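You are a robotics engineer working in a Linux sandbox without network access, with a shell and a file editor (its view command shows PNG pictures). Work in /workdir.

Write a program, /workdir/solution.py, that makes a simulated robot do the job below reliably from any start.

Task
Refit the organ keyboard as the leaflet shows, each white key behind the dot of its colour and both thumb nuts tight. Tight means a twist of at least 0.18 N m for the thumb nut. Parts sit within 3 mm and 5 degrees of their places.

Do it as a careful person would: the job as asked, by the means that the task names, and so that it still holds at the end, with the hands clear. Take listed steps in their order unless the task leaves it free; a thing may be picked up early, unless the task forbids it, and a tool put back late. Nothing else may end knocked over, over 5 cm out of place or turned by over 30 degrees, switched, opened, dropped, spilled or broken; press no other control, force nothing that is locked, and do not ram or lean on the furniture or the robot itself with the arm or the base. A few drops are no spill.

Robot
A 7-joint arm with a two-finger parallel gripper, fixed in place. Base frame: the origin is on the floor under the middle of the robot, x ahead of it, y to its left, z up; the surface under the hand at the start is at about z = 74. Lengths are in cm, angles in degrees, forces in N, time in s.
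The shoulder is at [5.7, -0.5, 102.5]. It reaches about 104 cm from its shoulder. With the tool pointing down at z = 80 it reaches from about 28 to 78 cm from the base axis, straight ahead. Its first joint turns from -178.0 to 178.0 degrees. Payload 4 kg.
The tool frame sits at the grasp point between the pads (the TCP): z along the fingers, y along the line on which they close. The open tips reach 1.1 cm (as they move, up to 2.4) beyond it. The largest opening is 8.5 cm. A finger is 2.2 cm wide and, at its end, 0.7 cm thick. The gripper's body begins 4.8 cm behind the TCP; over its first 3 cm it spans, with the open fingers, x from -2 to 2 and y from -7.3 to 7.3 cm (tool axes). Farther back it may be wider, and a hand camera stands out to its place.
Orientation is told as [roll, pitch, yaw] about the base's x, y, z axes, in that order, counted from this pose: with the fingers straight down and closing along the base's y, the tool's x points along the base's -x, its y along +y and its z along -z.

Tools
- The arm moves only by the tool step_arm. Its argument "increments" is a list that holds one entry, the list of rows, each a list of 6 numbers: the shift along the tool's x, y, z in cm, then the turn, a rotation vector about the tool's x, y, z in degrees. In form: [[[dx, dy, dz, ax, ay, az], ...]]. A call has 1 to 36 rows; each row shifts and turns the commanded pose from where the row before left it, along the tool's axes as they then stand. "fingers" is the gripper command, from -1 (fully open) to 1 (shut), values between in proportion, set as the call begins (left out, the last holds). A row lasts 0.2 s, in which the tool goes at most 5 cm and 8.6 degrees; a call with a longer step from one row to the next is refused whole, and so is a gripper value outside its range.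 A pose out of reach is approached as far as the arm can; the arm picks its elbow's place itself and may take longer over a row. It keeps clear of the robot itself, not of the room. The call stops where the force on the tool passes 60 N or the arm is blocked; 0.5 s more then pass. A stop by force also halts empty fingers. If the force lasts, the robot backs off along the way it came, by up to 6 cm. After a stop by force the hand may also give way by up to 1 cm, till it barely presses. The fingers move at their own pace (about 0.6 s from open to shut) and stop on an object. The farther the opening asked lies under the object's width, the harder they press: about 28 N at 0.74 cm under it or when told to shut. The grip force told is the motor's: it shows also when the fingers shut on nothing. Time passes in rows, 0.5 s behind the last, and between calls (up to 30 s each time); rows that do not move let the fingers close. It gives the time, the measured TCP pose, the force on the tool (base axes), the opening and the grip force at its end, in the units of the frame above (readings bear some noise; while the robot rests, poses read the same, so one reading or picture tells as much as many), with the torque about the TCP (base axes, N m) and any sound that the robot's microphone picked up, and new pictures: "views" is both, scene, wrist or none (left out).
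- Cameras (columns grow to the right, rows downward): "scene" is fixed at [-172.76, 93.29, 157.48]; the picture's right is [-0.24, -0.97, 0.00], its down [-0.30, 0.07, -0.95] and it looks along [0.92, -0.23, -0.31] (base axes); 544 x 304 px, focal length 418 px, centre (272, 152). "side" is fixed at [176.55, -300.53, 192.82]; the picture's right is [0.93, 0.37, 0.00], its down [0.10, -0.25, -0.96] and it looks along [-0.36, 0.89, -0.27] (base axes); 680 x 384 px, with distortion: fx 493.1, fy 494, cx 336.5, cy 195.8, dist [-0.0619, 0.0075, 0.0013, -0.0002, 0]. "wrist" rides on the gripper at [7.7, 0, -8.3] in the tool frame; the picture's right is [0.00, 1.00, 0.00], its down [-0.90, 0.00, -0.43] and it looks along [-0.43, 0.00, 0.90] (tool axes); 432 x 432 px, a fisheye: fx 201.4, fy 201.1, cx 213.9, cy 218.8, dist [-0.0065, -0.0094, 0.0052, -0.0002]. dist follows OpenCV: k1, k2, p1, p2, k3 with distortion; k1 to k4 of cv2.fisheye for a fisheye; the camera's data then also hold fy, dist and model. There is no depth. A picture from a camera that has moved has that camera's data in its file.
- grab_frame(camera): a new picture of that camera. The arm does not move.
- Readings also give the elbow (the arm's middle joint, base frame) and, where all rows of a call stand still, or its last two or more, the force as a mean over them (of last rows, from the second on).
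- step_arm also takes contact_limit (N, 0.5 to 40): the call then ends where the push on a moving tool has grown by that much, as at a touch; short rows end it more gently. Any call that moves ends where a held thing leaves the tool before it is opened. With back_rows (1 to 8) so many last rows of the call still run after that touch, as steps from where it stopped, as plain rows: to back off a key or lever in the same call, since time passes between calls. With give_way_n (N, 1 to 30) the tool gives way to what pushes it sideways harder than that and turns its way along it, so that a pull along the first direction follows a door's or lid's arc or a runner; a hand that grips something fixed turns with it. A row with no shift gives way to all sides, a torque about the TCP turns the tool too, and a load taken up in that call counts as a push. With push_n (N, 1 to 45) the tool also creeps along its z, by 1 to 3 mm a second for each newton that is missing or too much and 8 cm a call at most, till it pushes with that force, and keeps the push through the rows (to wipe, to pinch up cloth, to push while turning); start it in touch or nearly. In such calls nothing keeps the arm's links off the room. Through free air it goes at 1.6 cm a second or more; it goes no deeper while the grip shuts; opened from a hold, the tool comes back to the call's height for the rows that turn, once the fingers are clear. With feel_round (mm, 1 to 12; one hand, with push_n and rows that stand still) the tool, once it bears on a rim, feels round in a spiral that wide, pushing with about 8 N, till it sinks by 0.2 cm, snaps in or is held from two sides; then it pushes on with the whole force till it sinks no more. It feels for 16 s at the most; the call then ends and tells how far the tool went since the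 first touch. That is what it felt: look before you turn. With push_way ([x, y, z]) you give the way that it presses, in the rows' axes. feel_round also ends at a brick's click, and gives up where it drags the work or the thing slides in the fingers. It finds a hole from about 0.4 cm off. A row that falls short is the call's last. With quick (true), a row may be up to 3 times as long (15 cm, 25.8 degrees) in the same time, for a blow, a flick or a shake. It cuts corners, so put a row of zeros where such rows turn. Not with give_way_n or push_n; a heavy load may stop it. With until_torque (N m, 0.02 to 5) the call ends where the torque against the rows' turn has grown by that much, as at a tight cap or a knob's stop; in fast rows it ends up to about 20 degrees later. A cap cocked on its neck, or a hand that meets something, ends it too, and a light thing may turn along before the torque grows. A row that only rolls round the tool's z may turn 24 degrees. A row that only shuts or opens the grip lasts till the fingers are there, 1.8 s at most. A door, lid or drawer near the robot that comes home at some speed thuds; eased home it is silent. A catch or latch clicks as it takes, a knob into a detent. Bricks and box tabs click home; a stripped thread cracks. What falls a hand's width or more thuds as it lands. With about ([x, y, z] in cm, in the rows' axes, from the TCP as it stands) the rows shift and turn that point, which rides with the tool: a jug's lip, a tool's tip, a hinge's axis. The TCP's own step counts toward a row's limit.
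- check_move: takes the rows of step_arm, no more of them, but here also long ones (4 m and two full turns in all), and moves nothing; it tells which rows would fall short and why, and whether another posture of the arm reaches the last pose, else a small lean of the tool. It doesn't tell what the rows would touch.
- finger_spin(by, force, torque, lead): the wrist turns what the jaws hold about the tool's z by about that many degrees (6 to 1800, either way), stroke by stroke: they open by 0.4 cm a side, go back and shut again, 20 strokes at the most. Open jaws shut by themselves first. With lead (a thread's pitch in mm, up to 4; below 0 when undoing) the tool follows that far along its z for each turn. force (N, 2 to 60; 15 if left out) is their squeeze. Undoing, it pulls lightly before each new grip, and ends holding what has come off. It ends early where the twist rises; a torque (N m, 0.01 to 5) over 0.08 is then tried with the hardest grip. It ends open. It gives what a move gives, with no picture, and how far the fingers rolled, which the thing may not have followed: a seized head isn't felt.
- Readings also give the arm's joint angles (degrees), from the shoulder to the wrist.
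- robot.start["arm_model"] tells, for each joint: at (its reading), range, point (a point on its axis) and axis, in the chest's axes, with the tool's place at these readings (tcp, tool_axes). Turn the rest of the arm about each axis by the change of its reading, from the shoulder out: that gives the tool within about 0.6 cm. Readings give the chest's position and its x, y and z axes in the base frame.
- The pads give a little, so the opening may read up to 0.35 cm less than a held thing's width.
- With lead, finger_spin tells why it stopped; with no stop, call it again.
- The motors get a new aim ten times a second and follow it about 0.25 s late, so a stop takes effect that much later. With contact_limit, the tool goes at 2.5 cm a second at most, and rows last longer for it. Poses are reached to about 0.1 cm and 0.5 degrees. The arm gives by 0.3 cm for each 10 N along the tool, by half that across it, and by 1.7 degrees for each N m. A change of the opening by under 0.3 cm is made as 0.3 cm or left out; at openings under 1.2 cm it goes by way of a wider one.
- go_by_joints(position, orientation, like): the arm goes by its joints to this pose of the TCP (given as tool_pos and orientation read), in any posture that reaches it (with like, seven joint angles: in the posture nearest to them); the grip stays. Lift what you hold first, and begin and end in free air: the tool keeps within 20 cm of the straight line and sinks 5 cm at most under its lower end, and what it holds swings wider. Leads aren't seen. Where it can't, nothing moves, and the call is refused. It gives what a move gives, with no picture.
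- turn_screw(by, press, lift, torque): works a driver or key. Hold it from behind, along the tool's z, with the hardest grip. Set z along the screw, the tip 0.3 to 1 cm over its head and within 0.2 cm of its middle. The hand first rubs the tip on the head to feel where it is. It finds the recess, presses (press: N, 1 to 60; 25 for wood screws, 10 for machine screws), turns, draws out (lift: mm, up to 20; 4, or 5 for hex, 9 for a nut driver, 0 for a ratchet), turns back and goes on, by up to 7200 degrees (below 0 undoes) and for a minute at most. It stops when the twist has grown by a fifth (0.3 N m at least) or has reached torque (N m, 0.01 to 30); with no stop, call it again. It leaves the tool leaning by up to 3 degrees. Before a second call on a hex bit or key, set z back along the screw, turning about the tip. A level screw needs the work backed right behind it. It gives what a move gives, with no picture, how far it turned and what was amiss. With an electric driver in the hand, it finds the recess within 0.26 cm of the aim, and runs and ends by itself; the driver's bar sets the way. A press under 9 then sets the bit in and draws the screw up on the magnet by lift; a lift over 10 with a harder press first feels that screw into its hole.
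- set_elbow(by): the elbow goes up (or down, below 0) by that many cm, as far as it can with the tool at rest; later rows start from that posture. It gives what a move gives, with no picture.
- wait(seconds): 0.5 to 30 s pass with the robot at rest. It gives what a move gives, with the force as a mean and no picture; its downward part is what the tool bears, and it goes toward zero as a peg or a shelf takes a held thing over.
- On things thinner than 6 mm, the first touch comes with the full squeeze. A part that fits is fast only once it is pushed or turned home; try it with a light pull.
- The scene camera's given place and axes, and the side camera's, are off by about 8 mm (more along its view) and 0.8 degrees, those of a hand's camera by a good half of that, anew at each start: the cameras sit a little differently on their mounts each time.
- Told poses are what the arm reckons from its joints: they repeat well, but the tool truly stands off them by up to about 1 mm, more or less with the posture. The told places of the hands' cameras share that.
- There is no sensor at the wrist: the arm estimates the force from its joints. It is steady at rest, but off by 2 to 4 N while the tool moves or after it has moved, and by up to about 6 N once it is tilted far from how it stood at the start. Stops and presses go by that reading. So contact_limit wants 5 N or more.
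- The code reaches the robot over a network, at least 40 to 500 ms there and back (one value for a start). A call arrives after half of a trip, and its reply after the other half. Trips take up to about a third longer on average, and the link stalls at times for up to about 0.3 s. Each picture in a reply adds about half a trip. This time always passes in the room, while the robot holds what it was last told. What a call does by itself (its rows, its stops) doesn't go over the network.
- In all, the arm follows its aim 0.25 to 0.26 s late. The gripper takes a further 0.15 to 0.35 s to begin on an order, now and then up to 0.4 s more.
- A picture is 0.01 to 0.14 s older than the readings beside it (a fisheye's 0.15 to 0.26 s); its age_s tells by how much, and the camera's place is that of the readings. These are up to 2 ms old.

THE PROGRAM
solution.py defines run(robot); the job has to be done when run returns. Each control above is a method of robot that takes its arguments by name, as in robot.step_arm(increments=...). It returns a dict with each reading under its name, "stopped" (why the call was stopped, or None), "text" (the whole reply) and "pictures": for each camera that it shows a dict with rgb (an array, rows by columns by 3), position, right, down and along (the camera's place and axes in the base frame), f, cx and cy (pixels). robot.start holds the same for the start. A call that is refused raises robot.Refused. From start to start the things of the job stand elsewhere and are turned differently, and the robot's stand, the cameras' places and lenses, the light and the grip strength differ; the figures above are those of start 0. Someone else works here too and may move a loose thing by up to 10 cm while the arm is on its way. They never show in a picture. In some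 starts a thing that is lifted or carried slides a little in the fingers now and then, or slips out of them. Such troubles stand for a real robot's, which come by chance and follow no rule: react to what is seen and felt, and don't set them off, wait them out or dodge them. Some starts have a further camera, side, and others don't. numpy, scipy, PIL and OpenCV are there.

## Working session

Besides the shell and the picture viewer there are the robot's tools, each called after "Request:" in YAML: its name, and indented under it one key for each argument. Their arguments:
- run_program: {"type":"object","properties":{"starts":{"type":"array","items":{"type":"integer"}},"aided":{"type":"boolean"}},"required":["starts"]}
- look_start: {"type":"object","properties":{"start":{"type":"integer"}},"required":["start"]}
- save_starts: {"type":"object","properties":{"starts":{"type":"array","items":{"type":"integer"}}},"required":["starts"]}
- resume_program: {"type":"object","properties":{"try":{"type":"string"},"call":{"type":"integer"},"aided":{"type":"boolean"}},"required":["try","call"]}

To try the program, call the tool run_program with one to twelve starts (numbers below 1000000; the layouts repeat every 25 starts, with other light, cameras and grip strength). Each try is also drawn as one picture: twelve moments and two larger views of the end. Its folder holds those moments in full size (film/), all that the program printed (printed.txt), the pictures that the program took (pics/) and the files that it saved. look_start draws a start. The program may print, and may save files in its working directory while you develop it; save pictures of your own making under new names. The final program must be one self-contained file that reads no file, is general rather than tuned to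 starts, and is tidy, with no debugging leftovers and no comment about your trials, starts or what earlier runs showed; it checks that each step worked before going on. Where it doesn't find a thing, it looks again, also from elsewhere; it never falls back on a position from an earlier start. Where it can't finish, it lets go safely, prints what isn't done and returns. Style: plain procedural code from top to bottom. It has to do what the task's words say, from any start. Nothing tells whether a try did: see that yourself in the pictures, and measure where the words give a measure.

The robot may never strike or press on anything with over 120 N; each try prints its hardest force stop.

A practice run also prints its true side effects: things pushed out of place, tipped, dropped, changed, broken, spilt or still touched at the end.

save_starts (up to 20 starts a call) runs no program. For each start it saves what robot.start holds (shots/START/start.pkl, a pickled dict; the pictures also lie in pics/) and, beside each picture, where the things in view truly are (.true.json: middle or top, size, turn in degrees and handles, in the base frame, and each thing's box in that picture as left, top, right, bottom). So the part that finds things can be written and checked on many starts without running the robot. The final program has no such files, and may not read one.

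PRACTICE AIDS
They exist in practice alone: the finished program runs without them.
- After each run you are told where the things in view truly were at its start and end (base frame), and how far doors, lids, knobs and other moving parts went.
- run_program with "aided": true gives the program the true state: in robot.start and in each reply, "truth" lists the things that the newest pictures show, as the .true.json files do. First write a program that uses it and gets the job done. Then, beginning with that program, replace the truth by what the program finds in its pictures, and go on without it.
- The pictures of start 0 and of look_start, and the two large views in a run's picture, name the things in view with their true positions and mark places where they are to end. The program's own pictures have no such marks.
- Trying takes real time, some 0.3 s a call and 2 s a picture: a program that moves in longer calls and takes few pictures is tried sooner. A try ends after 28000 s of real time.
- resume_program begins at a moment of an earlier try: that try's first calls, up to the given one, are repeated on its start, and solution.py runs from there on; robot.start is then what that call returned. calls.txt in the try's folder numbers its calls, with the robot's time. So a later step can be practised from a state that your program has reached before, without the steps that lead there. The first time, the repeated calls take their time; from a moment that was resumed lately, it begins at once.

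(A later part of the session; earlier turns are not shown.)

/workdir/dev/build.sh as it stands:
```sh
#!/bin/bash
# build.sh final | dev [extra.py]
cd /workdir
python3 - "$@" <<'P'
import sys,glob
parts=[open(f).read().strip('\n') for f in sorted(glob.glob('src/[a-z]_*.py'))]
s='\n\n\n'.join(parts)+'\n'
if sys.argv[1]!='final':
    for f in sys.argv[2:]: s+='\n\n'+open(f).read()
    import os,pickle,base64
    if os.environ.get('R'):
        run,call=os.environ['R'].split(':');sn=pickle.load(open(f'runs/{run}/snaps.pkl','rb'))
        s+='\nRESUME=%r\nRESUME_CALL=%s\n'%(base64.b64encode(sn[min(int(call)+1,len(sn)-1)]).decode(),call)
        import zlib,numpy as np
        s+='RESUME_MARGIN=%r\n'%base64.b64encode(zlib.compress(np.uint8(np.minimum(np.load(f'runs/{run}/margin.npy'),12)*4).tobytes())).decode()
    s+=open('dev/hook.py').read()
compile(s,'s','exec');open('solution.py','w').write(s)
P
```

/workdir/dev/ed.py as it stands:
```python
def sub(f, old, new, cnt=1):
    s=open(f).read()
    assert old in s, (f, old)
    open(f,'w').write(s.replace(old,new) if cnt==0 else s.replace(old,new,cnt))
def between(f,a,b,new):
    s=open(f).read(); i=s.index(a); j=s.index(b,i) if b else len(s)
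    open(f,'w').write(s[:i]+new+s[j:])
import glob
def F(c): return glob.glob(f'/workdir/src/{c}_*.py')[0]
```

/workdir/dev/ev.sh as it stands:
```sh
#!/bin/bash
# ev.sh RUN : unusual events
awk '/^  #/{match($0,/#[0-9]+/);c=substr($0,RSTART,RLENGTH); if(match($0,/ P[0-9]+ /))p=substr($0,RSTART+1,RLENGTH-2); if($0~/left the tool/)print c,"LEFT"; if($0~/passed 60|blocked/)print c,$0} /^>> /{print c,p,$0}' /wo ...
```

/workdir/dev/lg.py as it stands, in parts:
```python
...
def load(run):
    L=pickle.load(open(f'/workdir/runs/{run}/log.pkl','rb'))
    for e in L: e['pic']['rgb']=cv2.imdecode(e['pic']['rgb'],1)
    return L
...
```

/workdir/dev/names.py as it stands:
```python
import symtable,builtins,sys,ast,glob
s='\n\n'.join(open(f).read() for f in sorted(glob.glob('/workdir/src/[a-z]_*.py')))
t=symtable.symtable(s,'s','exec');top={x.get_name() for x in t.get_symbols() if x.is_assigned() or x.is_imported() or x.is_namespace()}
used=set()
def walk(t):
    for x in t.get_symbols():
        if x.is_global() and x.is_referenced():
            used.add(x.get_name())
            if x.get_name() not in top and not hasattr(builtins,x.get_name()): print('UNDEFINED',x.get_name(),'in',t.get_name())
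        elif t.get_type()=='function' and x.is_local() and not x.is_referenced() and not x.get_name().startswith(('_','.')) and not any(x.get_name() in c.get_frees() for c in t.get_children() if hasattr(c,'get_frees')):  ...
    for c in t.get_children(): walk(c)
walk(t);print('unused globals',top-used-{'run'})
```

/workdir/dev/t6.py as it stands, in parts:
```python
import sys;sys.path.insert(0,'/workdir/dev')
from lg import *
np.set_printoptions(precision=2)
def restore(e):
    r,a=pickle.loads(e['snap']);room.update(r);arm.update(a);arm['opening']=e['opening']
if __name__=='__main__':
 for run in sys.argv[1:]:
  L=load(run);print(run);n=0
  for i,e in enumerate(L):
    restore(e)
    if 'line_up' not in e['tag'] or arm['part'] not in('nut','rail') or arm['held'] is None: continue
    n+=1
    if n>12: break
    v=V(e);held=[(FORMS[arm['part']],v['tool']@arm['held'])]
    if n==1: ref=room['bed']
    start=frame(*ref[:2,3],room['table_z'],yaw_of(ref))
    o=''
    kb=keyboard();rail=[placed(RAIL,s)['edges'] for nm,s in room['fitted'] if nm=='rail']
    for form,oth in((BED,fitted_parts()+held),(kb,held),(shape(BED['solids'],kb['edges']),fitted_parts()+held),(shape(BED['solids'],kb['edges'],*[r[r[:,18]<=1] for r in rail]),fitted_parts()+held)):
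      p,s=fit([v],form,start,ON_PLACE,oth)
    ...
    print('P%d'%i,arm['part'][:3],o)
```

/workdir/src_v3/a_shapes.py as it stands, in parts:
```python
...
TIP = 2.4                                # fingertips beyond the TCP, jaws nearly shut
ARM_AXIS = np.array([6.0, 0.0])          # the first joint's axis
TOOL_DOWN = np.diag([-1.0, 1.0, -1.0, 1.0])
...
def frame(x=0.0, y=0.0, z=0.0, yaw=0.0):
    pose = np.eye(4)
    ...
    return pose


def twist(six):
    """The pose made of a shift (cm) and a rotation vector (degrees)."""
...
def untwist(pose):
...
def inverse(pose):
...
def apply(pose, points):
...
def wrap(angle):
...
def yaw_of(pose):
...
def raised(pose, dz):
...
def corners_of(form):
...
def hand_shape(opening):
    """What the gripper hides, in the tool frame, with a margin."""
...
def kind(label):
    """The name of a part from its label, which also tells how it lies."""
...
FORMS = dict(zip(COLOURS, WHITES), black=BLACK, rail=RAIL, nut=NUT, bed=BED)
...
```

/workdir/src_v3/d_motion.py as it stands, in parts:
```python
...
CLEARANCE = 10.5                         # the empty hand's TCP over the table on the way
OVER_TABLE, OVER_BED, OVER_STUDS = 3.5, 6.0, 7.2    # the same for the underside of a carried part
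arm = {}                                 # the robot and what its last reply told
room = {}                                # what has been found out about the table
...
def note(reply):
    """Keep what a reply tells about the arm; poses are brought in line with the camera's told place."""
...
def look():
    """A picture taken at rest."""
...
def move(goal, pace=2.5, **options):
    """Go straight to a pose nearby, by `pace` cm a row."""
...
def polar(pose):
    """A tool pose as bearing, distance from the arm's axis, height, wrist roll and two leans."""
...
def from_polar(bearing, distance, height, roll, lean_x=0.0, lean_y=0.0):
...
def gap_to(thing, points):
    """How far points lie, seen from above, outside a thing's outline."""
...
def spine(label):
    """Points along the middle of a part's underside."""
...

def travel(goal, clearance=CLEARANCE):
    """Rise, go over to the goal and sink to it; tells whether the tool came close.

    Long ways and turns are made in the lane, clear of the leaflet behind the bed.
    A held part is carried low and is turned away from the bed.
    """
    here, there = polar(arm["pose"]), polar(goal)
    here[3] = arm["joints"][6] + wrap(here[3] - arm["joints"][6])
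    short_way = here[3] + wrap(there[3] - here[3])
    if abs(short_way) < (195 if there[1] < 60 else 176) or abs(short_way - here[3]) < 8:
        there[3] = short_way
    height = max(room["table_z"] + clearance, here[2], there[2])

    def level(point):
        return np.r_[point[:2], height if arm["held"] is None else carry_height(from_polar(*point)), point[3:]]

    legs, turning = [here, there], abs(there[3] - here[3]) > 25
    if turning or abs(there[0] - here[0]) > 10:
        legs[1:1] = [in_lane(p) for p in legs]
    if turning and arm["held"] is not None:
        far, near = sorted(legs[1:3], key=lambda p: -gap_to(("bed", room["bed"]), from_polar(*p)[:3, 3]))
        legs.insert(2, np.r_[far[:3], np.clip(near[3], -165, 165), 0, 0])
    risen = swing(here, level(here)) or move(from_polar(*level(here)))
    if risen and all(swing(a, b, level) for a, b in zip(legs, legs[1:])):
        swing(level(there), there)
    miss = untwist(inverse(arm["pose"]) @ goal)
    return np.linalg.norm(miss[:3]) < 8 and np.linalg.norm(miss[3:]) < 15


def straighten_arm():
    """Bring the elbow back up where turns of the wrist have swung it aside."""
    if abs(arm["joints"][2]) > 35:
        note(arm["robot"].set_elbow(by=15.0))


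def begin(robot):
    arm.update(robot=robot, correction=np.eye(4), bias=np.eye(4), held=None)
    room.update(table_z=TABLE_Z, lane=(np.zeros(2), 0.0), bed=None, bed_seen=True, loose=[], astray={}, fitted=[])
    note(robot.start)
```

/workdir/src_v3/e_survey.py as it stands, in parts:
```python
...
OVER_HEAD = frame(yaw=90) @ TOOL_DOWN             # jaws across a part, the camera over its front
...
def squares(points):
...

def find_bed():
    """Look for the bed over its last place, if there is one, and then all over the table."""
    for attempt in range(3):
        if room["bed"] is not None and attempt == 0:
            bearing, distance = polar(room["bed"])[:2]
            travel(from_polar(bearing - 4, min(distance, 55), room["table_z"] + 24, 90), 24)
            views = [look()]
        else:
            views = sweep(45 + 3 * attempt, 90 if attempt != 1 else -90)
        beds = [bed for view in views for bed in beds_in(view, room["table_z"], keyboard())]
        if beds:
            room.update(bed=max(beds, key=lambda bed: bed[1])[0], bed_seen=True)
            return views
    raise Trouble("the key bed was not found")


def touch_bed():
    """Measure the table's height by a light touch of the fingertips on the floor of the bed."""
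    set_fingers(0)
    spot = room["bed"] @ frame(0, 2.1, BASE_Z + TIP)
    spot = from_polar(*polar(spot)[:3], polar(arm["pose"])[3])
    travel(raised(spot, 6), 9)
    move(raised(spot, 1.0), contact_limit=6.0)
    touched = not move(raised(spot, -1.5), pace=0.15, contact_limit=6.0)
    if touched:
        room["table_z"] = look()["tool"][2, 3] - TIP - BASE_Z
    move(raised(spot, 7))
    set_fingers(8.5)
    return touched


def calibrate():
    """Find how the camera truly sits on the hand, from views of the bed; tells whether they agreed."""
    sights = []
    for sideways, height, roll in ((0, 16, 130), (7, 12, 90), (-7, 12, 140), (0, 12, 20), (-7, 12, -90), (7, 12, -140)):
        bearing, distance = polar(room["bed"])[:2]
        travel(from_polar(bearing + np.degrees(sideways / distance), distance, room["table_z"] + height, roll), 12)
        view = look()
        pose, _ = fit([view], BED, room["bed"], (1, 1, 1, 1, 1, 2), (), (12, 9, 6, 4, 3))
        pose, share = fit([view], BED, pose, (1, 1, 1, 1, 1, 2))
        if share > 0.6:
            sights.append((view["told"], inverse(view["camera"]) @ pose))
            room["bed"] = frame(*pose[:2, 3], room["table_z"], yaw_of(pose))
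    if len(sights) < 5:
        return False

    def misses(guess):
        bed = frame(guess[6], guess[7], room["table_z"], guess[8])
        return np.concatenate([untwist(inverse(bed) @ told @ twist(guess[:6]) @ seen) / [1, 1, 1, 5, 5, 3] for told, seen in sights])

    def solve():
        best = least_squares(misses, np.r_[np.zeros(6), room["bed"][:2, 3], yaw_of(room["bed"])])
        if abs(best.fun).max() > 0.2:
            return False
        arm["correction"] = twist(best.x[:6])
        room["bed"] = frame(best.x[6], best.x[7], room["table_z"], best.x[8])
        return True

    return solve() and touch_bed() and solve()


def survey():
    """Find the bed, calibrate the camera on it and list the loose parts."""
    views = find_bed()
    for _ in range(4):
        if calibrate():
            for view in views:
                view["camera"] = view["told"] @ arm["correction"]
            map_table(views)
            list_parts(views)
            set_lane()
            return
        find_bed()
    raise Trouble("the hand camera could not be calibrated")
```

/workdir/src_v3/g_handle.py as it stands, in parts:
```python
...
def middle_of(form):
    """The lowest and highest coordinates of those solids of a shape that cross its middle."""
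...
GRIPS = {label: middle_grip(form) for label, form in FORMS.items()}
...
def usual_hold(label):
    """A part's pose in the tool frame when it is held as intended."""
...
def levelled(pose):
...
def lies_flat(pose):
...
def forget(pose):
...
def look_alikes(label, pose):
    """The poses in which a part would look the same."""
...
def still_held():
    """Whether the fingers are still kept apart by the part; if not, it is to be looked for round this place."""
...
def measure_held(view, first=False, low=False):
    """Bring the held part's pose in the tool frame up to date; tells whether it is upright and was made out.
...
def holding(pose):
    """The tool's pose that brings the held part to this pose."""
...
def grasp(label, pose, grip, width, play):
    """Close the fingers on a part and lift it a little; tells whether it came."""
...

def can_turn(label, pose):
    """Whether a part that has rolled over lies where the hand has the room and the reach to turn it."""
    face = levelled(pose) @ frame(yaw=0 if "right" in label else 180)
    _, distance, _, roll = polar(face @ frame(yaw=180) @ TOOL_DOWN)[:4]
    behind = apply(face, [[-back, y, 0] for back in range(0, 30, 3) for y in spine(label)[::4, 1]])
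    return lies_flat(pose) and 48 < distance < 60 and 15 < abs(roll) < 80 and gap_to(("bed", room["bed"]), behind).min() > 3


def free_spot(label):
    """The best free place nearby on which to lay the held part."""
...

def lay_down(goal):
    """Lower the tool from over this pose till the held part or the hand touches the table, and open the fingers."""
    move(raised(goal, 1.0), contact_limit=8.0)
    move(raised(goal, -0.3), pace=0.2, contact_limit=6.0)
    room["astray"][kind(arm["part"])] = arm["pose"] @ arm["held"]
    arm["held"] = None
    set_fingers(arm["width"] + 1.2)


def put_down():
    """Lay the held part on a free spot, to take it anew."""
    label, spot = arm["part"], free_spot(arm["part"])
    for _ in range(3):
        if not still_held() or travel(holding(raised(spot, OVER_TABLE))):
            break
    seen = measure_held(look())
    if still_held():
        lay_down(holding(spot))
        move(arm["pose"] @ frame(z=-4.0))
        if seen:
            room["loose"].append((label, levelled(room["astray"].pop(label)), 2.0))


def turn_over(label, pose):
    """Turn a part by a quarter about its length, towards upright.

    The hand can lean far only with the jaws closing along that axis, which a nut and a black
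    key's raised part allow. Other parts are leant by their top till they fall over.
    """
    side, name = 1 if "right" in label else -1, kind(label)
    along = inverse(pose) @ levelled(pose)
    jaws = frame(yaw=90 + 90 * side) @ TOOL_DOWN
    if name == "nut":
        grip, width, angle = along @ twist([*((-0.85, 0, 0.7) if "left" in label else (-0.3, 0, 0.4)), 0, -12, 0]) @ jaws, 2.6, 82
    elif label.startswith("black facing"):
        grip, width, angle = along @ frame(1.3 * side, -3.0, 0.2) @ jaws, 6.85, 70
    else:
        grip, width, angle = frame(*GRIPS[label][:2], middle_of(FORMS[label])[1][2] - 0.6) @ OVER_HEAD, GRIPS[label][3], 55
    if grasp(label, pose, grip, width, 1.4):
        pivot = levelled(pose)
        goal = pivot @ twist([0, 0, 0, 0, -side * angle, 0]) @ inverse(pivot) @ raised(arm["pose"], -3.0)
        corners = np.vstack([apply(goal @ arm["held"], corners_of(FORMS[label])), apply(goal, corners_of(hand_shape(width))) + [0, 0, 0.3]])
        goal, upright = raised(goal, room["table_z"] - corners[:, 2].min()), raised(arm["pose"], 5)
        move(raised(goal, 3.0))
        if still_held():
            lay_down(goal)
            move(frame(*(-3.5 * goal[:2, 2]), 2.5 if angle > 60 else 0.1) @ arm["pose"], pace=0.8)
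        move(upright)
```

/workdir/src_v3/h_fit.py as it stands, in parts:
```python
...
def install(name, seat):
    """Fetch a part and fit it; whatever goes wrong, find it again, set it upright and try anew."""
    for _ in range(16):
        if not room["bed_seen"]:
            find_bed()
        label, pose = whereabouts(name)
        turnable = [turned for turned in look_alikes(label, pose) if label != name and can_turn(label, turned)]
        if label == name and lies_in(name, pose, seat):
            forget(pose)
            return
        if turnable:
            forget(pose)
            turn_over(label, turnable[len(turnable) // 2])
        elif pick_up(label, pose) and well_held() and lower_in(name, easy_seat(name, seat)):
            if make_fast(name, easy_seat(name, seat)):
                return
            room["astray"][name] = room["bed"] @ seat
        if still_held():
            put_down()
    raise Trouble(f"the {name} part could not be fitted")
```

```bash
cd /workdir && for r in runs/02[357]_*; do echo -n "$r: "; grep -o "j3,7=-\?[0-9]*" $r/trace.txt | cut -d= -f2 | tail -n +40 | sort -n | sed -n '1p;$p' | tr '\n' ' '; echo; done | paste - - -; python3 - <<'E'
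import sys;sys.path.insert(0,'dev')
from ed import *
sub(F('d'),'''def travel(goal, clearance=CLEARANCE):
    """Rise, go over to the goal and sink to it; tells whether the tool came close.

    Long ways and turns are made in the lane, clear of the leaflet behind the bed.
    A held part is carried low and is turned away from the bed.
    """
''','''def unwind_arm():
    """Rise and take the arm's plain posture, with the elbow straight over the line from the shoulder to the hand."""
    move(raised(arm["pose"], max(room["table_z"] + 28 - arm["pose"][2, 3], 0)))
    bearing, roll = polar(arm["pose"])[0], np.copysign(90, arm["joints"][6])
    place = from_polar(bearing, 45, room["table_z"] + 30, roll)[:3, 3]
    try:
        note(arm["robot"].go_by_joints(position=place.tolist(), orientation=[0.0, 0.0, float(wrap(bearing + roll + 180))],
                                       like=[float(bearing), 20.0, 0.0, 85.0, 0.0, 75.0, float(roll)]))
    except arm["robot"].Refused:
        straighten_arm()


def travel(goal, clearance=CLEARANCE):
    """Rise, go over to the goal and sink to it; tells whether the tool came close.

    Long ways and turns are made in the lane, clear of the leaflet behind the bed.
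    A held part is carried low and is turned away from the bed.
    """
    if arm["held"] is None and (arm["joints"][1] < -5 or abs(arm["joints"][2]) > 85):
        unwind_arm()
''')
s=open(F('d')).read()
i=s.index('def straighten_arm');j=s.index('def begin(');blk=s[i:j];s=s[:i]+s[j:];s=s.replace('def unwind_arm',blk+'def unwind_arm');open(F('d'),'w').write(s)
sub(F('e'),'''    """Find the bed, calibrate the camera on it and list the loose parts."""
''','''    """Find the bed, calibrate the camera on it and list the loose parts."""
    unwind_arm()
''')
sub(F('e'),'''            return
        find_bed()
''','''            return
        unwind_arm()
        find_bed()
''')
sub(F('e'),'''    touched = not move(raised(spot, -1.5), pace=0.15, contact_limit=6.0)
''','''    touched = not move(raised(spot, -1.5), pace=0.15, contact_limit=6.0) and np.linalg.norm(arm["pose"][:3, 3] - spot[:3, 3]) < 1.3
''')
sub(F('e'),'''        travel(from_polar(bearing + np.degrees(sideways / distance), distance, room["table_z"] + height, roll), 12)
''','''        if not travel(from_polar(bearing + np.degrees(sideways / distance), distance, room["table_z"] + height, roll), 12):
            continue
''')
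sub(F('e'),'''        if abs(best.fun).max() > 0.2:
''','''        if abs(best.fun).max() > 0.2 or np.linalg.norm(best.x[:3]) > 2.5:
''')
E
cat dev/x12.py | head -30; grep -h "CAL True" runs/02[1357]_*/trace.txt | cut -c12-75 | head -20
```

```text
runs/023_start11: -67 73 	runs/023_start7: -65 74 	runs/023_start8: -85 74 
runs/023_start9: -74 73 	runs/025_start12: -83 73 	runs/025_start13: -66 72 
runs/025_start14: -67 67 	runs/025_start15: -88 78 	runs/027_start16: -66 77 
runs/027_start17: -66 79 	runs/027_start21: -70 55 	runs/027_start22: -74 70 
runs/027_start23: -74 75 	runs/027_start24: 75 135 	
def run(robot):
    begin(robot)
    travel(from_polar(0, 50, 92, 90), 18)
    for roll in (0, 45, 90, -90, 135):
        for r in (45, 55, 62, 68):
            p = from_polar(0, r, 74 + 4 + TIP, roll)
            q = p @ frame(z=TIP) @ twist([0, 0, 0, 0, 70, 0]) @ frame(z=-TIP)
            up = raised(p, 10)
            here = polar(arm['pose'])
            path = [from_polar(*(here + s * (polar(up) - here))) for s in (.25, .5, .75, 1)] + [p] + [p @ frame(z=TIP) @ twist([0, 0, 0, 0, a, 0]) @ frame(z=-TIP) for a in range(10, 71, 10)] + [raised(q, -2.5)]
            rep = robot.check_move(increments=[[untwist(inverse(a) @ b).tolist() for a, b in zip([arm['pose']] + path, path)]])
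            print(roll, r, q[:3, 0].round(1), rep['text'][:230].replace('\n', ' | '))
    print(rep.keys())
 [ 0.3  -0.21  0.3   0.09  0.15 -0.36] 74.01262381840056 [ 37.39
 [-0.14 -0.55 -0.58  0.05  0.75 -0.49] 74.00297656188387 [ 40.46
 [-0.04  0.54 -0.78 -0.27 -0.09  0.33] 74.0039766323354 [  46.41
 [-0.05  0.1  -0.27 -0.22  0.04 -0.31] 74.06546385990806 [ 45.51
 [-0.16  0.12 -0.04  0.03  0.06 -0.11] 73.99702478465319 [ 58.85
 [ 0.27  0.07  0.4  -0.02 -0.16  0.5 ] 74.00057193210226 [ 37.45
 [ 0.62  0.04  0.53 -0.03  0.    0.02] 73.96277570299624 [ 35.75
 [-0.05 -0.11  0.96 -0.19 -0.29 -0.29] 74.08297213283366 [ 51.39
 [ 0.24 -0.23 -0.4   0.15  0.37 -0.04] 74.00189629552933 [49.12 
 [ 0.25  0.06  0.51 -0.08 -0.17  0.19] 74.0092231201325 [ 43.4  
 [ 0.24  0.25 -0.64 -0.01  0.01 -0.49] 73.99284988244197 [ 40.67
 [-0.06 -0.18 -0.11  0.09  0.26 -0.34] 73.96814238360948 [ 46.95
 [-0.29 -0.15  0.6  -0.03 -0.31 -0.11] 74.00390373760314 [53.55 
 [ 0.06 -0.14 -0.03 -0.27 -0.1  -0.34] 73.97531718899874 [ 50.93
 [ 0.03  0.31  0.17  0.14  0.25 -0.2 ] 74.02907085883659 [ 53.13
 [ 0.03 -0.06  0.21 -0.3  -0.09 -0.02] 73.99889109334896 [ 54.67
 [ 0.17 -0.07 -0.61 -0.24  0.5  -0.34] 74.0045685795061 [  41.83
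 [  1.18   7.53 -18.05  -0.72  -1.25   4.28] 92.59193505670268 [
```

```bash
cd /workdir && cat > dev/x14.py <<'E'
def run(robot):
    begin(robot)
    unwind_arm(); print(arm['joints'], arm['pose'][:3,3])
    res = {}
    rolls = list(range(165, -166, -15))
    for k, d in enumerate((40, 44, 48, 54, 60, 66)):
        for roll in rolls[::1 if k % 2 == 0 else -1]:
            travel(from_polar(20, d, 74 + 15, roll), 15); straighten_arm()
            p = from_polar(20, d, 74 + 4.5 + TIP, roll)
            for nm, ax in (('+x', [55, 0]), ('-x', [-55, 0]), ('y70', [0, 70]), ('y82', [0, 82])):
                if nm[0] == 'y' and abs(roll) > 120: continue
                q = lambda s: p @ frame(z=TIP) @ twist([0, 0, 0, s * ax[0], s * ax[1], 0]) @ frame(z=-TIP)
                point = q(1)[:3, 2]; pr = round(wrap(np.degrees(np.arctan2(point[1], point[0])) - 20))
                if abs(pr) > 125: continue
                path = [raised(p, 4), p] + [q(s) for s in np.linspace(0.1, 1, 10)] + [raised(q(1), -3.5), frame(*(-3.5 * point[:2]), -3.4) @ q(1)]
                rep = robot.check_move(increments=[[untwist(inverse(a) @ b).tolist() for a, b in zip([arm['pose']] + path, path)]])
                res[nm, d, pr] = rep['text']
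    _pk.dump(res, open('res.pkl', 'wb'))
    print(list({t[:60] for t in res.values()})[:8])
E
dev/build.sh dev dev/x14.py
```

```text
(no output)
```

Request:
run_program:
  starts: [24]
  aided: true

```text
start 24: the program ran to its end; ended at 411 s after 548 calls; force stops 0; side effects: none; picture: runs/028_start24/film.png
truly, at the start (base frame, cm): key bed middle [48.3, 41.2, 77.0], turned -35.0 degrees; red dot key middle [63.3, 14.9, 75.2], turned -51.0 degrees; orange dot key middle [31.1, 48.8, 75.2], turned -45.0 degrees; yellow dot key middle [56.9, 24.7, 75.2], turned -46.0 degrees; green dot key middle [21.7, 63.2, 75.2], turned -45.0 degrees; teal dot key middle [26.9, 51.8, 75.2], turned -38.0 degrees; blue dot key middle [69.1, 12.2, 75.2], turned -39.0 degrees; purple dot key middle [23.1, 57.2, 75.2], turned -44.0 degrees; pink dot key middle [59.7, 19.7, 75.2], turned -50.0 degrees; black key middle [36.2, 62.0, 75.2], turned 37.0 degrees; black key middle [38.1, 66.6, 75.2], turned 38.0 degrees; black key middle [81.0, 11.0, 75.2], turned -70.0 degrees; black key middle [15.0, 66.3, 75.2], turned -52.0 degrees; black key middle [73.7, 25.8, 75.2], turned -126.0 degrees; key rail middle [53.4, 6.6, 74.5], turned -48.0 degrees; thumb nut middle [70.4, 36.0, 74.7], turned -61.0 degrees
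truly, at the end (base frame, cm): key bed middle [48.3, 41.2, 77.0], turned -35.0 degrees; red dot key middle [63.3, 14.9, 75.2], turned -51.0 degrees; orange dot key middle [31.1, 48.8, 75.2], turned -45.0 degrees; yellow dot key middle [56.9, 24.7, 75.2], turned -46.0 degrees; green dot key middle [21.7, 63.2, 75.2], turned -45.0 degrees; teal dot key middle [26.9, 51.8, 75.2], turned -38.0 degrees; blue dot key middle [69.1, 12.2, 75.2], turned -39.0 degrees; purple dot key middle [23.1, 57.2, 75.2], turned -44.0 degrees; pink dot key middle [59.7, 19.7, 75.2], turned -50.0 degrees; black key middle [36.2, 62.0, 75.2], turned 37.0 degrees; black key middle [38.1, 66.6, 75.2], turned 38.0 degrees; black key middle [81.0, 11.0, 75.2], turned -70.0 degrees; black key middle [15.0, 66.3, 75.2], turned -52.0 degrees; black key middle [73.7, 25.8, 75.2], turned -126.0 degrees; key rail middle [53.4, 6.6, 74.5], turned -48.0 degrees; thumb nut middle [70.4, 36.0, 74.7], turned -61.0 degrees
[-3.3, 20.1, -0.6, 82.9, 0.3, 77.1, 89.8] [ 51.01  -2.14 103.93]
['would fall short: row 8, 9, 10, 11, 12, 13, 14 (row 8: the a', 'would fall short: row 11, 12, 14 (row 11: joint 4 at its end', 'would fall short: row 13, 14 (row 13: joint 6 at its end (1 ', 'would fall short: row 12, 13, 14 (row 12: joint 4, 6 at its ', 'would fall short: row 7, 8, 9, 10, 11, 12, 13, 14 (row 7: jo', 'would fall short: row 10, 11, 12, 13, 14 (row 10: joint 4 at', 'would fall short: row 13, 14 (row 13: joint 4 at its end (1 ', 'would fall short: row 8, 9, 10, 11 (row 8: joint 4, 6 at its']
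cpu 3.117841582
```

```bash
cd /workdir && python3 - <<'E'
import pickle,re
R=pickle.load(open('runs/028_start24/res.pkl','rb'))
prs=list(range(-120,121,15))
for nm in ('+x','-x','y70','y82'):
    print(nm,' '.join('%4d'%p for p in prs))
    for d in (40,44,48,54,60,66):
        o=[]
        for p in prs:
            t=R.get((nm,d,p))
            o.append('   ?' if t is None else '   .' if 'short' not in t.split('\n')[0][:30] else '%4s'%re.search(r'row (\d+)',t).group(1))
        print('%3d'%d,' '.join(o))
print([t[:200] for t in R.values() if not t.startswith('would fall')][:1])
print(R['+x',48,0][:300])
E
```

```text
+x -120 -105  -90  -75  -60  -45  -30  -15    0   15   30   45   60   75   90  105  120
 40    .    .    ?    .    .    .   10    9    9    9   11    .    .    .    .    .    .
 44    .    .    ?    .    .    .    .   10   10   10    .    .    .    .    .    .    .
 48    .    .    ?    .    .    .    .   14   12   14    .    .    .    .    .    .    .
 54   14    .    ?    .    .    .    .    .    .    .    .    .    .    .    .    .   14
 60   11   14    ?    .    .    .    .    .    .    .    .    .    .    .    .   14   11
 66    7   10    ?    .    .    .    .    .    .    .    .    .    .    .    .   10    7
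-x -120 -105  -90  -75  -60  -45  -30  -15    0   15   30   45   60   75   90  105  120
 40    .    .    .    .    .    .   11    9    8    9   12    .    .    .    ?    .    .
 44    .    .    .    .    .    .    .   11   10   10    .    .    .    .    ?    .    .
 48    .    .    .    .    .    .    .   12   11   14    .    .    .    .    ?    .    .
 54   14    .    .    .    .    .    .    .    .    .    .    .    .    .    ?    .   14
 60   10   14    .    .    .    .    .    .    .    .    .    .    .    .    ?   14   11
 66    7   10    .    .    .    .    .    .    .    .    .    .    .    .    ?   10    7
y70 -120 -105  -90  -75  -60  -45  -30  -15    0   15   30   45   60   75   90  105  120
 40    .    .    .    .    .    .    8    7    7    7    9    .    .    .    .    .    .
 44    .    .    .    .    .    .    .    8    8    9    .    .    .    .    .    .    .
 48   14    .    .    .    .    .    .   10   10   10    .    .    .    .    .    .   14
 54   11    .    .    .    .    .    .    .    .    .    .    .    .    .    .    .   11
 60    9   12    .    .    .    .    .    .    .    .    .    .    .    .    .   12    9
 66    6    8   13    .    .    .    .    .    .    .    .    .    .    .   13    8    6
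y82 -120 -105  -90  -75  -60  -45  -30  -15    0   15   30   45   60   75   90  105  120
 40    .    .    .    .    .    .    8    7    7    7    8    .    .    .    .    .   14
 44   14    .    .    .    .    .    .    8    7    8    .    .    .    .    .    .   14
 48   12    .    .    .    .    .    .    9    9    9    .    .    .    .    .    .   12
 54   10   13    .    .    .    .    .    .    .    .    .    .    .    .    .   13   10
 60    8   10    .    .    .    .    .    .    .    .    .    .    .    .    .   10    8
 66    6    7   11    .    .    .    .    .    .    .    .    .    .    .   11    7    6
['every row is in reach']
would fall short: row 12, 14 (row 12: joint 4 at its end (1 is at the shoulder); short by 0.2 cm and 5.0 degrees; no clear posture reaches the last pose from here; it does with the tool turned by [-5.0, 14.0, 0.0] degrees about the base axes)
```

```bash
cd /workdir && python3 - <<'E'
import sys;sys.path.insert(0,'dev')
from ed import *
between(F('g'),'def can_turn(','def lay_down(','''def free_spot(lean=0.0):
    """The best free place nearby on which to lay the held part.

    With `lean`, the hand must have the reach and the room to lean by that angle about the part's length.
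    """
    label, (bearing, _, _, roll) = arm["part"], polar(arm["pose"])[:4]
    b, d, r = np.reshape(np.meshgrid(polar(room["bed"])[0] + np.arange(-60, 61, 2), np.arange(40, 67, 2), np.arange(-165, 166, 15)), (3, -1))
    turn = r + yaw_of(arm["pose"] @ arm["held"]) - bearing - roll
    points = np.vstack([spine(label), [[x, y, 0] for x in (-2.2, 2.2) for y in (-1.5, 1)]])
    on_table, allowed = len(points), d < 62
    if lean:
        cos, sin = np.cos(np.radians(lean)), np.sin(np.radians(lean))
        points = np.vstack([points, [[np.sign(lean) * back, y, (back * cos - 4) / abs(sin)] for back in range(0, 31, 3) for y in (-4, 0, 4)]])
        pointing = abs(wrap(turn + 180 * (lean > 0)))
        allowed = (pointing < 80) & ((d > 53) | (pointing > 45))
    b, d, r, turn = (values[allowed] for values in (b, d, r, turn))
    spots = np.array([frame(*ARM_AXIS, room["table_z"], way[0]) @ frame(way[1], 0, 0, way[2]) for way in zip(b, d, turn)])
    points = np.einsum("nij,kj->nki", spots[:, :3, :3], points) + spots[:, None, :3, 3]
    gaps = room["margin"][squares(points[:, :on_table])].min(1) - 2
    for thing in room["loose"] + [("bed", room["bed"])]:
        over = points[..., 2] - apply(thing[1], corners_of(FORMS[thing[0]]))[:, 2].max()
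        gaps = np.minimum(gaps, (gap_to(thing, points) + np.maximum(over, 0)).min(1))
    return spots[np.argmax(np.minimum(gaps, 2) + 0.1 * np.minimum(gaps, 6) - abs(b - bearing) / 80 - abs(r - roll) / 400)]


def carry_to(spot):
    """Bring the held part over a spot on the table; tells whether it is still in the fingers."""
    for _ in range(3):
        if not still_held() or travel(holding(raised(spot, OVER_TABLE))):
            break
    return still_held()


''')
between(F('g'),'def put_down(',None,'''def put_down():
    """Lay the held part on a free spot, to take it anew."""
    label, spot = arm["part"], free_spot()
    seen = carry_to(spot) and measure_held(look())
    if still_held():
        lay_down(holding(spot))
        move(arm["pose"] @ frame(z=-4.0))
        if seen:
            room["loose"].append((label, levelled(room["astray"].pop(label)), 2.0))


def can_turn(label, pose):
    """Whether a part that has rolled over lies flat, with the room for the grip that turns it."""
    others = [thing for thing in room["loose"] if thing[1] is not pose] + [("bed", room["bed"])]
    return lies_flat(pose) and min(gap_to(thing, apply(pose, spine(label))).min() for thing in others) > 1.3


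def turn_over(label, pose):
    """Turn a part by a quarter about its length, towards upright.

    The hand can lean far only with the jaws closing along that axis, which a nut and a black
    key's raised part allow. Other parts are leant by their top till they fall over.
    """
    forget(pose)
    side, name = 1 if "right" in label else -1, kind(label)
    jaws = frame(yaw=90 + 90 * side) @ TOOL_DOWN
    pose = min(look_alikes(label, levelled(pose)), key=lambda turned: abs(abs(polar(turned @ jaws)[3]) - 60))
    if name == "nut":
        grip, width, angle = twist([*((-0.85, 0, 0.7) if "left" in label else (-0.3, 0, 0.4)), 0, -12, 0]) @ jaws, 2.6, 82
    elif label.startswith("black facing"):
        grip, width, angle = frame(1.3 * side, -3.0, 0.2) @ jaws, 6.85, 70
    else:
        grip, width, angle = frame(*GRIPS[label][:2], middle_of(FORMS[label])[1][2] - 0.6) @ OVER_HEAD, GRIPS[label][3], 55
    if not grasp(label, pose, grip, width, 1.4):
        return
    spot = free_spot(-side * angle)
    if carry_to(spot):
        straighten_arm()
        goal = holding(spot @ twist([0, 0, 0, 0, -side * angle, 0]))
        corners = np.vstack([apply(goal @ arm["held"], corners_of(FORMS[label])), apply(goal, corners_of(hand_shape(width))) + [0, 0, 0.3]])
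        goal, upright = raised(goal, room["table_z"] - corners[:, 2].min()), raised(arm["pose"], 5)
        move(raised(goal, 3.0), contact_limit=15.0)
        if still_held():
            lay_down(goal)
            move(frame(*(-3.5 * goal[:2, 2]), 2.5 if angle > 60 else 0.1) @ arm["pose"], pace=0.8, contact_limit=15.0)
        move(upright)
''')
sub(F('h'),'''        turnable = [turned for turned in look_alikes(label, pose) if label != name and can_turn(label, turned)]
''','')
sub(F('h'),'''        if turnable:
            forget(pose)
            turn_over(label, turnable[len(turnable) // 2])
''','''        if label != name and can_turn(label, pose):
            turn_over(label, pose)
''')
E
cat > /tmp/v.py <<'E'
import sys;sys.path.insert(0,'/workdir/dev')
from t7 import *
import glob,time
g=free_spot.__globals__
am=np.argmax
for run in sorted(glob.glob('runs/02[357]_*')):
    if run.endswith('24'): continue
    sn=pickle.load(open(run+'/snaps.pkl','rb'));r,a=[x for x in map(pickle.loads,sn[:80]) if len(x[0]['loose'])>=16][0];room.update(r);room['margin']=np.load(run+'/margin.npy')
    p=[t for t in room['loose'] if t[0]=='red'][0][1];forget(p);o=run[5:]
    for label,lean in (('red facing left',55),('red facing right',-55),('red',0)):
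        arm.update(part=label,held=usual_hold(label));arm['pose']=raised(p,3)@inverse(arm['held'])
        t=time.time();s=free_spot(lean)
        P=apply(s,spine(label));H=apply(s,[[np.sign(lean)*k,y,0] for k in (0,3,6,9) for y in (-4,0,4)])
        th=room['loose']+[('bed',room['bed'])]
        o+=' | b%4.0f d%2.0f key%4.1f hand%4.1f mar%4.1f'%(polar(s)[0]-polar(room['bed'])[0],polar(s)[1],min(gap_to(x,P).min() for x in th),min(gap_to(x,H).min() for x in th),room['margin'][squares(P)].min())
    print(o,'%.1fs'%(time.time()-t))
E
python3 /tmp/v.py
```

```text
Traceback (most recent call last):
  File "/tmp/v.py", line 8, in <module>
    sn=pickle.load(open(run+'/snaps.pkl','rb'));r,a=[x for x in map(pickle.loads,sn[:80]) if len(x[0]['loose'])>=16][0];room.update(r);room['margin']=np.load(run+'/margin.npy')
                                                    ~~~~~~~~~~~~~~~~~~~~~~~~~~~~~~~~~~~~~~~~~~~~~~~~~~~~~~~~~~~~~~~~^^^
IndexError: list index out of range
```

```bash
cd /workdir && sed -i "s/len(x\[0\]\['loose'\])>=16\]\[0\];room.update(r)/len(x[0]['loose'])>=15][0];room.update(r)/; s/p=\[t for t in room\['loose'\] if t\[0\]=='red'\]\[0\]\[1\];forget(p)/p=room['astray']['red']/" /tmp/v.py && python3 /tmp/v.py
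```

```text
023_start11 | b -52 d66 key 6.6 hand 4.3 mar 7.0 | b -52 d66 key 6.6 hand 4.3 mar 7.0 | b -50 d60 key 5.6 hand 7.3 mar 7.0 0.5s
023_start7 | b -46 d66 key 2.6 hand 3.0 mar10.0 | b -46 d66 key 2.6 hand 3.0 mar10.0 | b -34 d48 key 2.9 hand 3.9 mar 5.6 0.5s
023_start8 | b -58 d56 key 5.0 hand 2.3 mar 4.2 | b -56 d56 key 5.5 hand 5.3 mar 7.8 | b -34 d48 key 3.4 hand 4.9 mar 8.4 0.5s
023_start9 | b -54 d66 key 8.1 hand 3.4 mar 6.0 | b -56 d66 key12.2 hand 4.4 mar 5.0 | b -50 d60 key 5.3 hand 5.2 mar 6.0 0.5s
025_start12 | b -48 d66 key 2.8 hand 2.7 mar 4.2 | b -48 d66 key 2.8 hand 2.7 mar 4.2 | b -32 d58 key 3.7 hand 4.0 mar 7.0 0.5s
025_start13 | b -52 d66 key12.2 hand 7.7 mar 7.0 | b -52 d66 key12.2 hand 7.7 mar 7.0 | b -46 d60 key 6.0 hand 7.6 mar 7.0 0.5s
025_start14 | b -50 d60 key 4.9 hand 4.9 mar 6.4 | b -50 d60 key 4.9 hand 4.9 mar 6.4 | b -30 d54 key 3.3 hand 4.1 mar 8.4 0.5s
025_start15 | b -56 d66 key 7.6 hand 3.0 mar 4.0 | b -56 d66 key 7.6 hand 3.0 mar 4.0 | b  -2 d60 key 4.7 hand 6.8 mar 7.0 0.5s
027_start16 | b -38 d66 key 3.1 hand 4.6 mar18.0 | b -28 d66 key 3.8 hand 3.9 mar17.4 | b -38 d44 key 3.4 hand 4.2 mar 6.0 0.5s
027_start17 | b -46 d66 key 3.4 hand 3.7 mar16.0 | b -46 d66 key 3.4 hand 3.7 mar16.0 | b -40 d60 key 3.6 hand 4.0 mar12.8 0.5s
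027_start21 | b -56 d62 key11.5 hand 5.7 mar 6.0 | b -56 d64 key11.4 hand 6.5 mar 7.0 | b -50 d58 key 5.8 hand 6.2 mar 8.0 0.5s
027_start22 | b -50 d66 key 5.0 hand 6.1 mar 8.0 | b -50 d66 key 5.0 hand 6.1 mar 8.0 | b -54 d60 key 5.9 hand 7.2 mar 7.0 0.5s
027_start23 | b -52 d58 key 4.9 hand 6.5 mar 7.0 | b -52 d58 key 4.9 hand 6.5 mar 7.0 | b -36 d50 key 3.3 hand 4.3 mar 5.0 0.5s
```

```bash
cd /workdir && python3 - <<'E'
import sys;sys.path.insert(0,'dev')
from ed import *
sub(F('g'),'''    pose = min(look_alikes(label, levelled(pose)), key=lambda turned: abs(abs(polar(turned @ jaws)[3]) - 60))
    if name == "nut":
        grip, width, angle = twist([''','''    pose = min(look_alikes(label, pose), key=lambda turned: abs(abs(polar(turned @ jaws)[3]) - 60))
    level = inverse(pose) @ levelled(pose)
    if name == "nut":
        grip, width, angle = level @ twist([''')
sub(F('g'),"grip, width, angle = frame(1.3 * side","grip, width, angle = level @ frame(1.3 * side")
sub(F('g'),".min(1) - 2\n",".min(1) - 3\n")
E
python3 dev/names.py 2>&1 | grep -v "unused local"; R=027_start21:62 dev/build.sh dev
```

```text
unused globals {'middle_grip', 'white_shape', 'ROLLS'}
```

Request:
resume_program:
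  try: "027_start21"
  call: 62
  aided: true

```text
start 21: the program ran to its end; ended at 2547 s after 826 calls; force stops 0; side effects: none; picture: runs/029_start21/film.png
truly, at the start (base frame, cm): key bed middle [53.0, 3.8, 77.0], turned -85.0 degrees; red dot key middle [46.3, -23.6, 75.2], turned -91.0 degrees; orange dot key middle [41.9, 22.9, 75.2], turned -89.0 degrees; yellow dot key middle [46.5, -12.5, 75.2], turned -90.0 degrees; green dot key middle [50.6, 38.8, 75.2], turned -88.0 degrees; teal dot key middle [45.1, 28.6, 75.2], turned -83.0 degrees; blue dot key middle [49.4, -30.4, 75.2], turned -86.0 degrees; purple dot key middle [46.4, 33.5, 75.2], turned -90.0 degrees; pink dot key middle [46.2, -17.9, 75.2], turned -87.0 degrees; black key middle [60.1, 28.0, 75.2], turned 0.0 degrees; black key middle [70.0, 28.4, 75.2], turned -28.0 degrees; black key middle [60.6, -36.0, 75.2], turned -83.0 degrees; black key middle [40.0, 43.6, 75.2], turned -79.0 degrees; black key middle [60.2, -20.1, 75.2], turned 177.0 degrees; key rail middle [36.4, 5.8, 74.5], turned -93.0 degrees; thumb nut middle [65.5, -15.9, 74.7], turned -104.0 degrees
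truly, at the end (base frame, cm): key bed middle [53.0, 3.8, 77.0], turned -85.0 degrees; red dot key middle [53.1, 12.1, 77.7], turned -85.0 degrees; orange dot key middle [53.4, 9.8, 77.7], turned -85.0 degrees; yellow dot key middle [53.6, 7.5, 77.7], turned -85.0 degrees; green dot key middle [53.8, 5.1, 77.7], turned -85.0 degrees; teal dot key middle [54.0, 2.8, 77.7], turned -85.0 degrees; blue dot key middle [54.2, 0.4, 77.7], turned -85.0 degrees; purple dot key middle [54.4, -1.9, 77.7], turned -85.0 degrees; pink dot key middle [54.6, -4.3, 77.7], turned -85.0 degrees; black key middle [55.8, 8.6, 77.7], turned -85.0 degrees; black key middle [56.7, -0.9, 77.7], turned -85.0 degrees; black key middle [56.2, 4.5, 77.7], turned -85.0 degrees; black key middle [56.4, 1.8, 77.7], turned -85.0 degrees; black key middle [55.6, 11.4, 77.7], turned -85.0 degrees; key rail middle [59.2, 4.5, 78.3], turned 95.0 degrees; thumb nut middle [58.2, 15.4, 79.5], turned -73.0 degrees
The keyboard is refitted and both thumb nuts are tight.
cpu 63.130861689
```

```bash
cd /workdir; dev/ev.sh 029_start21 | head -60
```

```text
#70 P4 STRAY red ('red facing right', ([48.87, -9.13, 76.8 ]), (-93.4), 'tilt 1 share 0.95')
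#70 P4 GRIP red facing right [0. 0. 0.] 1.5
#87 P7 PUT
#95 P10 STRAY red ('red facing right', ([ 46.47, -44.3 , 73.66]), (-122.7), 'tilt 4 share 0.86')
#117 P11 TURNED red facing right
#125 P14 STRAY red ('red', ([ 47.21, -47.38, 73.9 ]), (-80.6), 'tilt 0 share 0.90')
#135 LEFT
#135 P15 PICK red False
#143 P18 STRAY red ('red', ([ 47.33, -47.72, 73.85]), (-84.3), 'tilt 1 share 0.90')
   -> red
#195 P30 GRIP yellow [0. 0. 0.] 0.7
   -> yellow
#349 LEFT
#349 P63 LOWER pink False
#357 P66 STRAY pink ('pink', ([ 47.57, -15.39, 73.9 ]), (-87.3), 'tilt 0 share 0.94')
#370 LEFT
#370 P68 LOWER pink False
#378 P71 STRAY pink ('pink overturned', ([52.36, -7.35, 77.41]), (90.7), 'tilt 9 share 0.96')
#378 P71 GRIP pink overturned [0. 0. 0.] 1.5
#397 P74 PUT
#405 P77 STRAY pink ('pink', ([ 45.22, -24.01, 73.9 ]), (-136.8), 'tilt 0 share 0.89')
   -> pink
#575 P112 PUT
   -> black
#658 P130 PICK nut False
#670 P133 STRAY nut ('nut', ([ 60.62, -13.93, 73.96]), (2.2), 'tilt 3 share 0.81')
   -> nut
#720 LEFT
#720 P141 LOWER nut False
#728 P144 STRAY nut ('nut', ([ 52.14, -23.28, 73.82]), (-2.5), 'tilt 3 share 0.83')
#734 P145 NOT THERE nut share 0.65
#734 P145 PICK nut False
#756 P146 TURNED nut overturned
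#766 P149 STRAY nut ('nut facing left', ([ 52.49, -25.92, 73.89]), (153.6), 'tilt 4 share 0.80')
#784 P150 TURNED nut facing left
#796 P153 STRAY nut ('nut', ([ 51.84, -25.16, 73.88]), (-0.4), 'tilt 13 share 0.74')
#815 P156 PUT
#843 P161 TIGHT False
#863 P165 STRAY nut ('nut', ([60.06, -6.84, 78.76]), (2.0), 'tilt 5 share 0.76')
   -> nut
```

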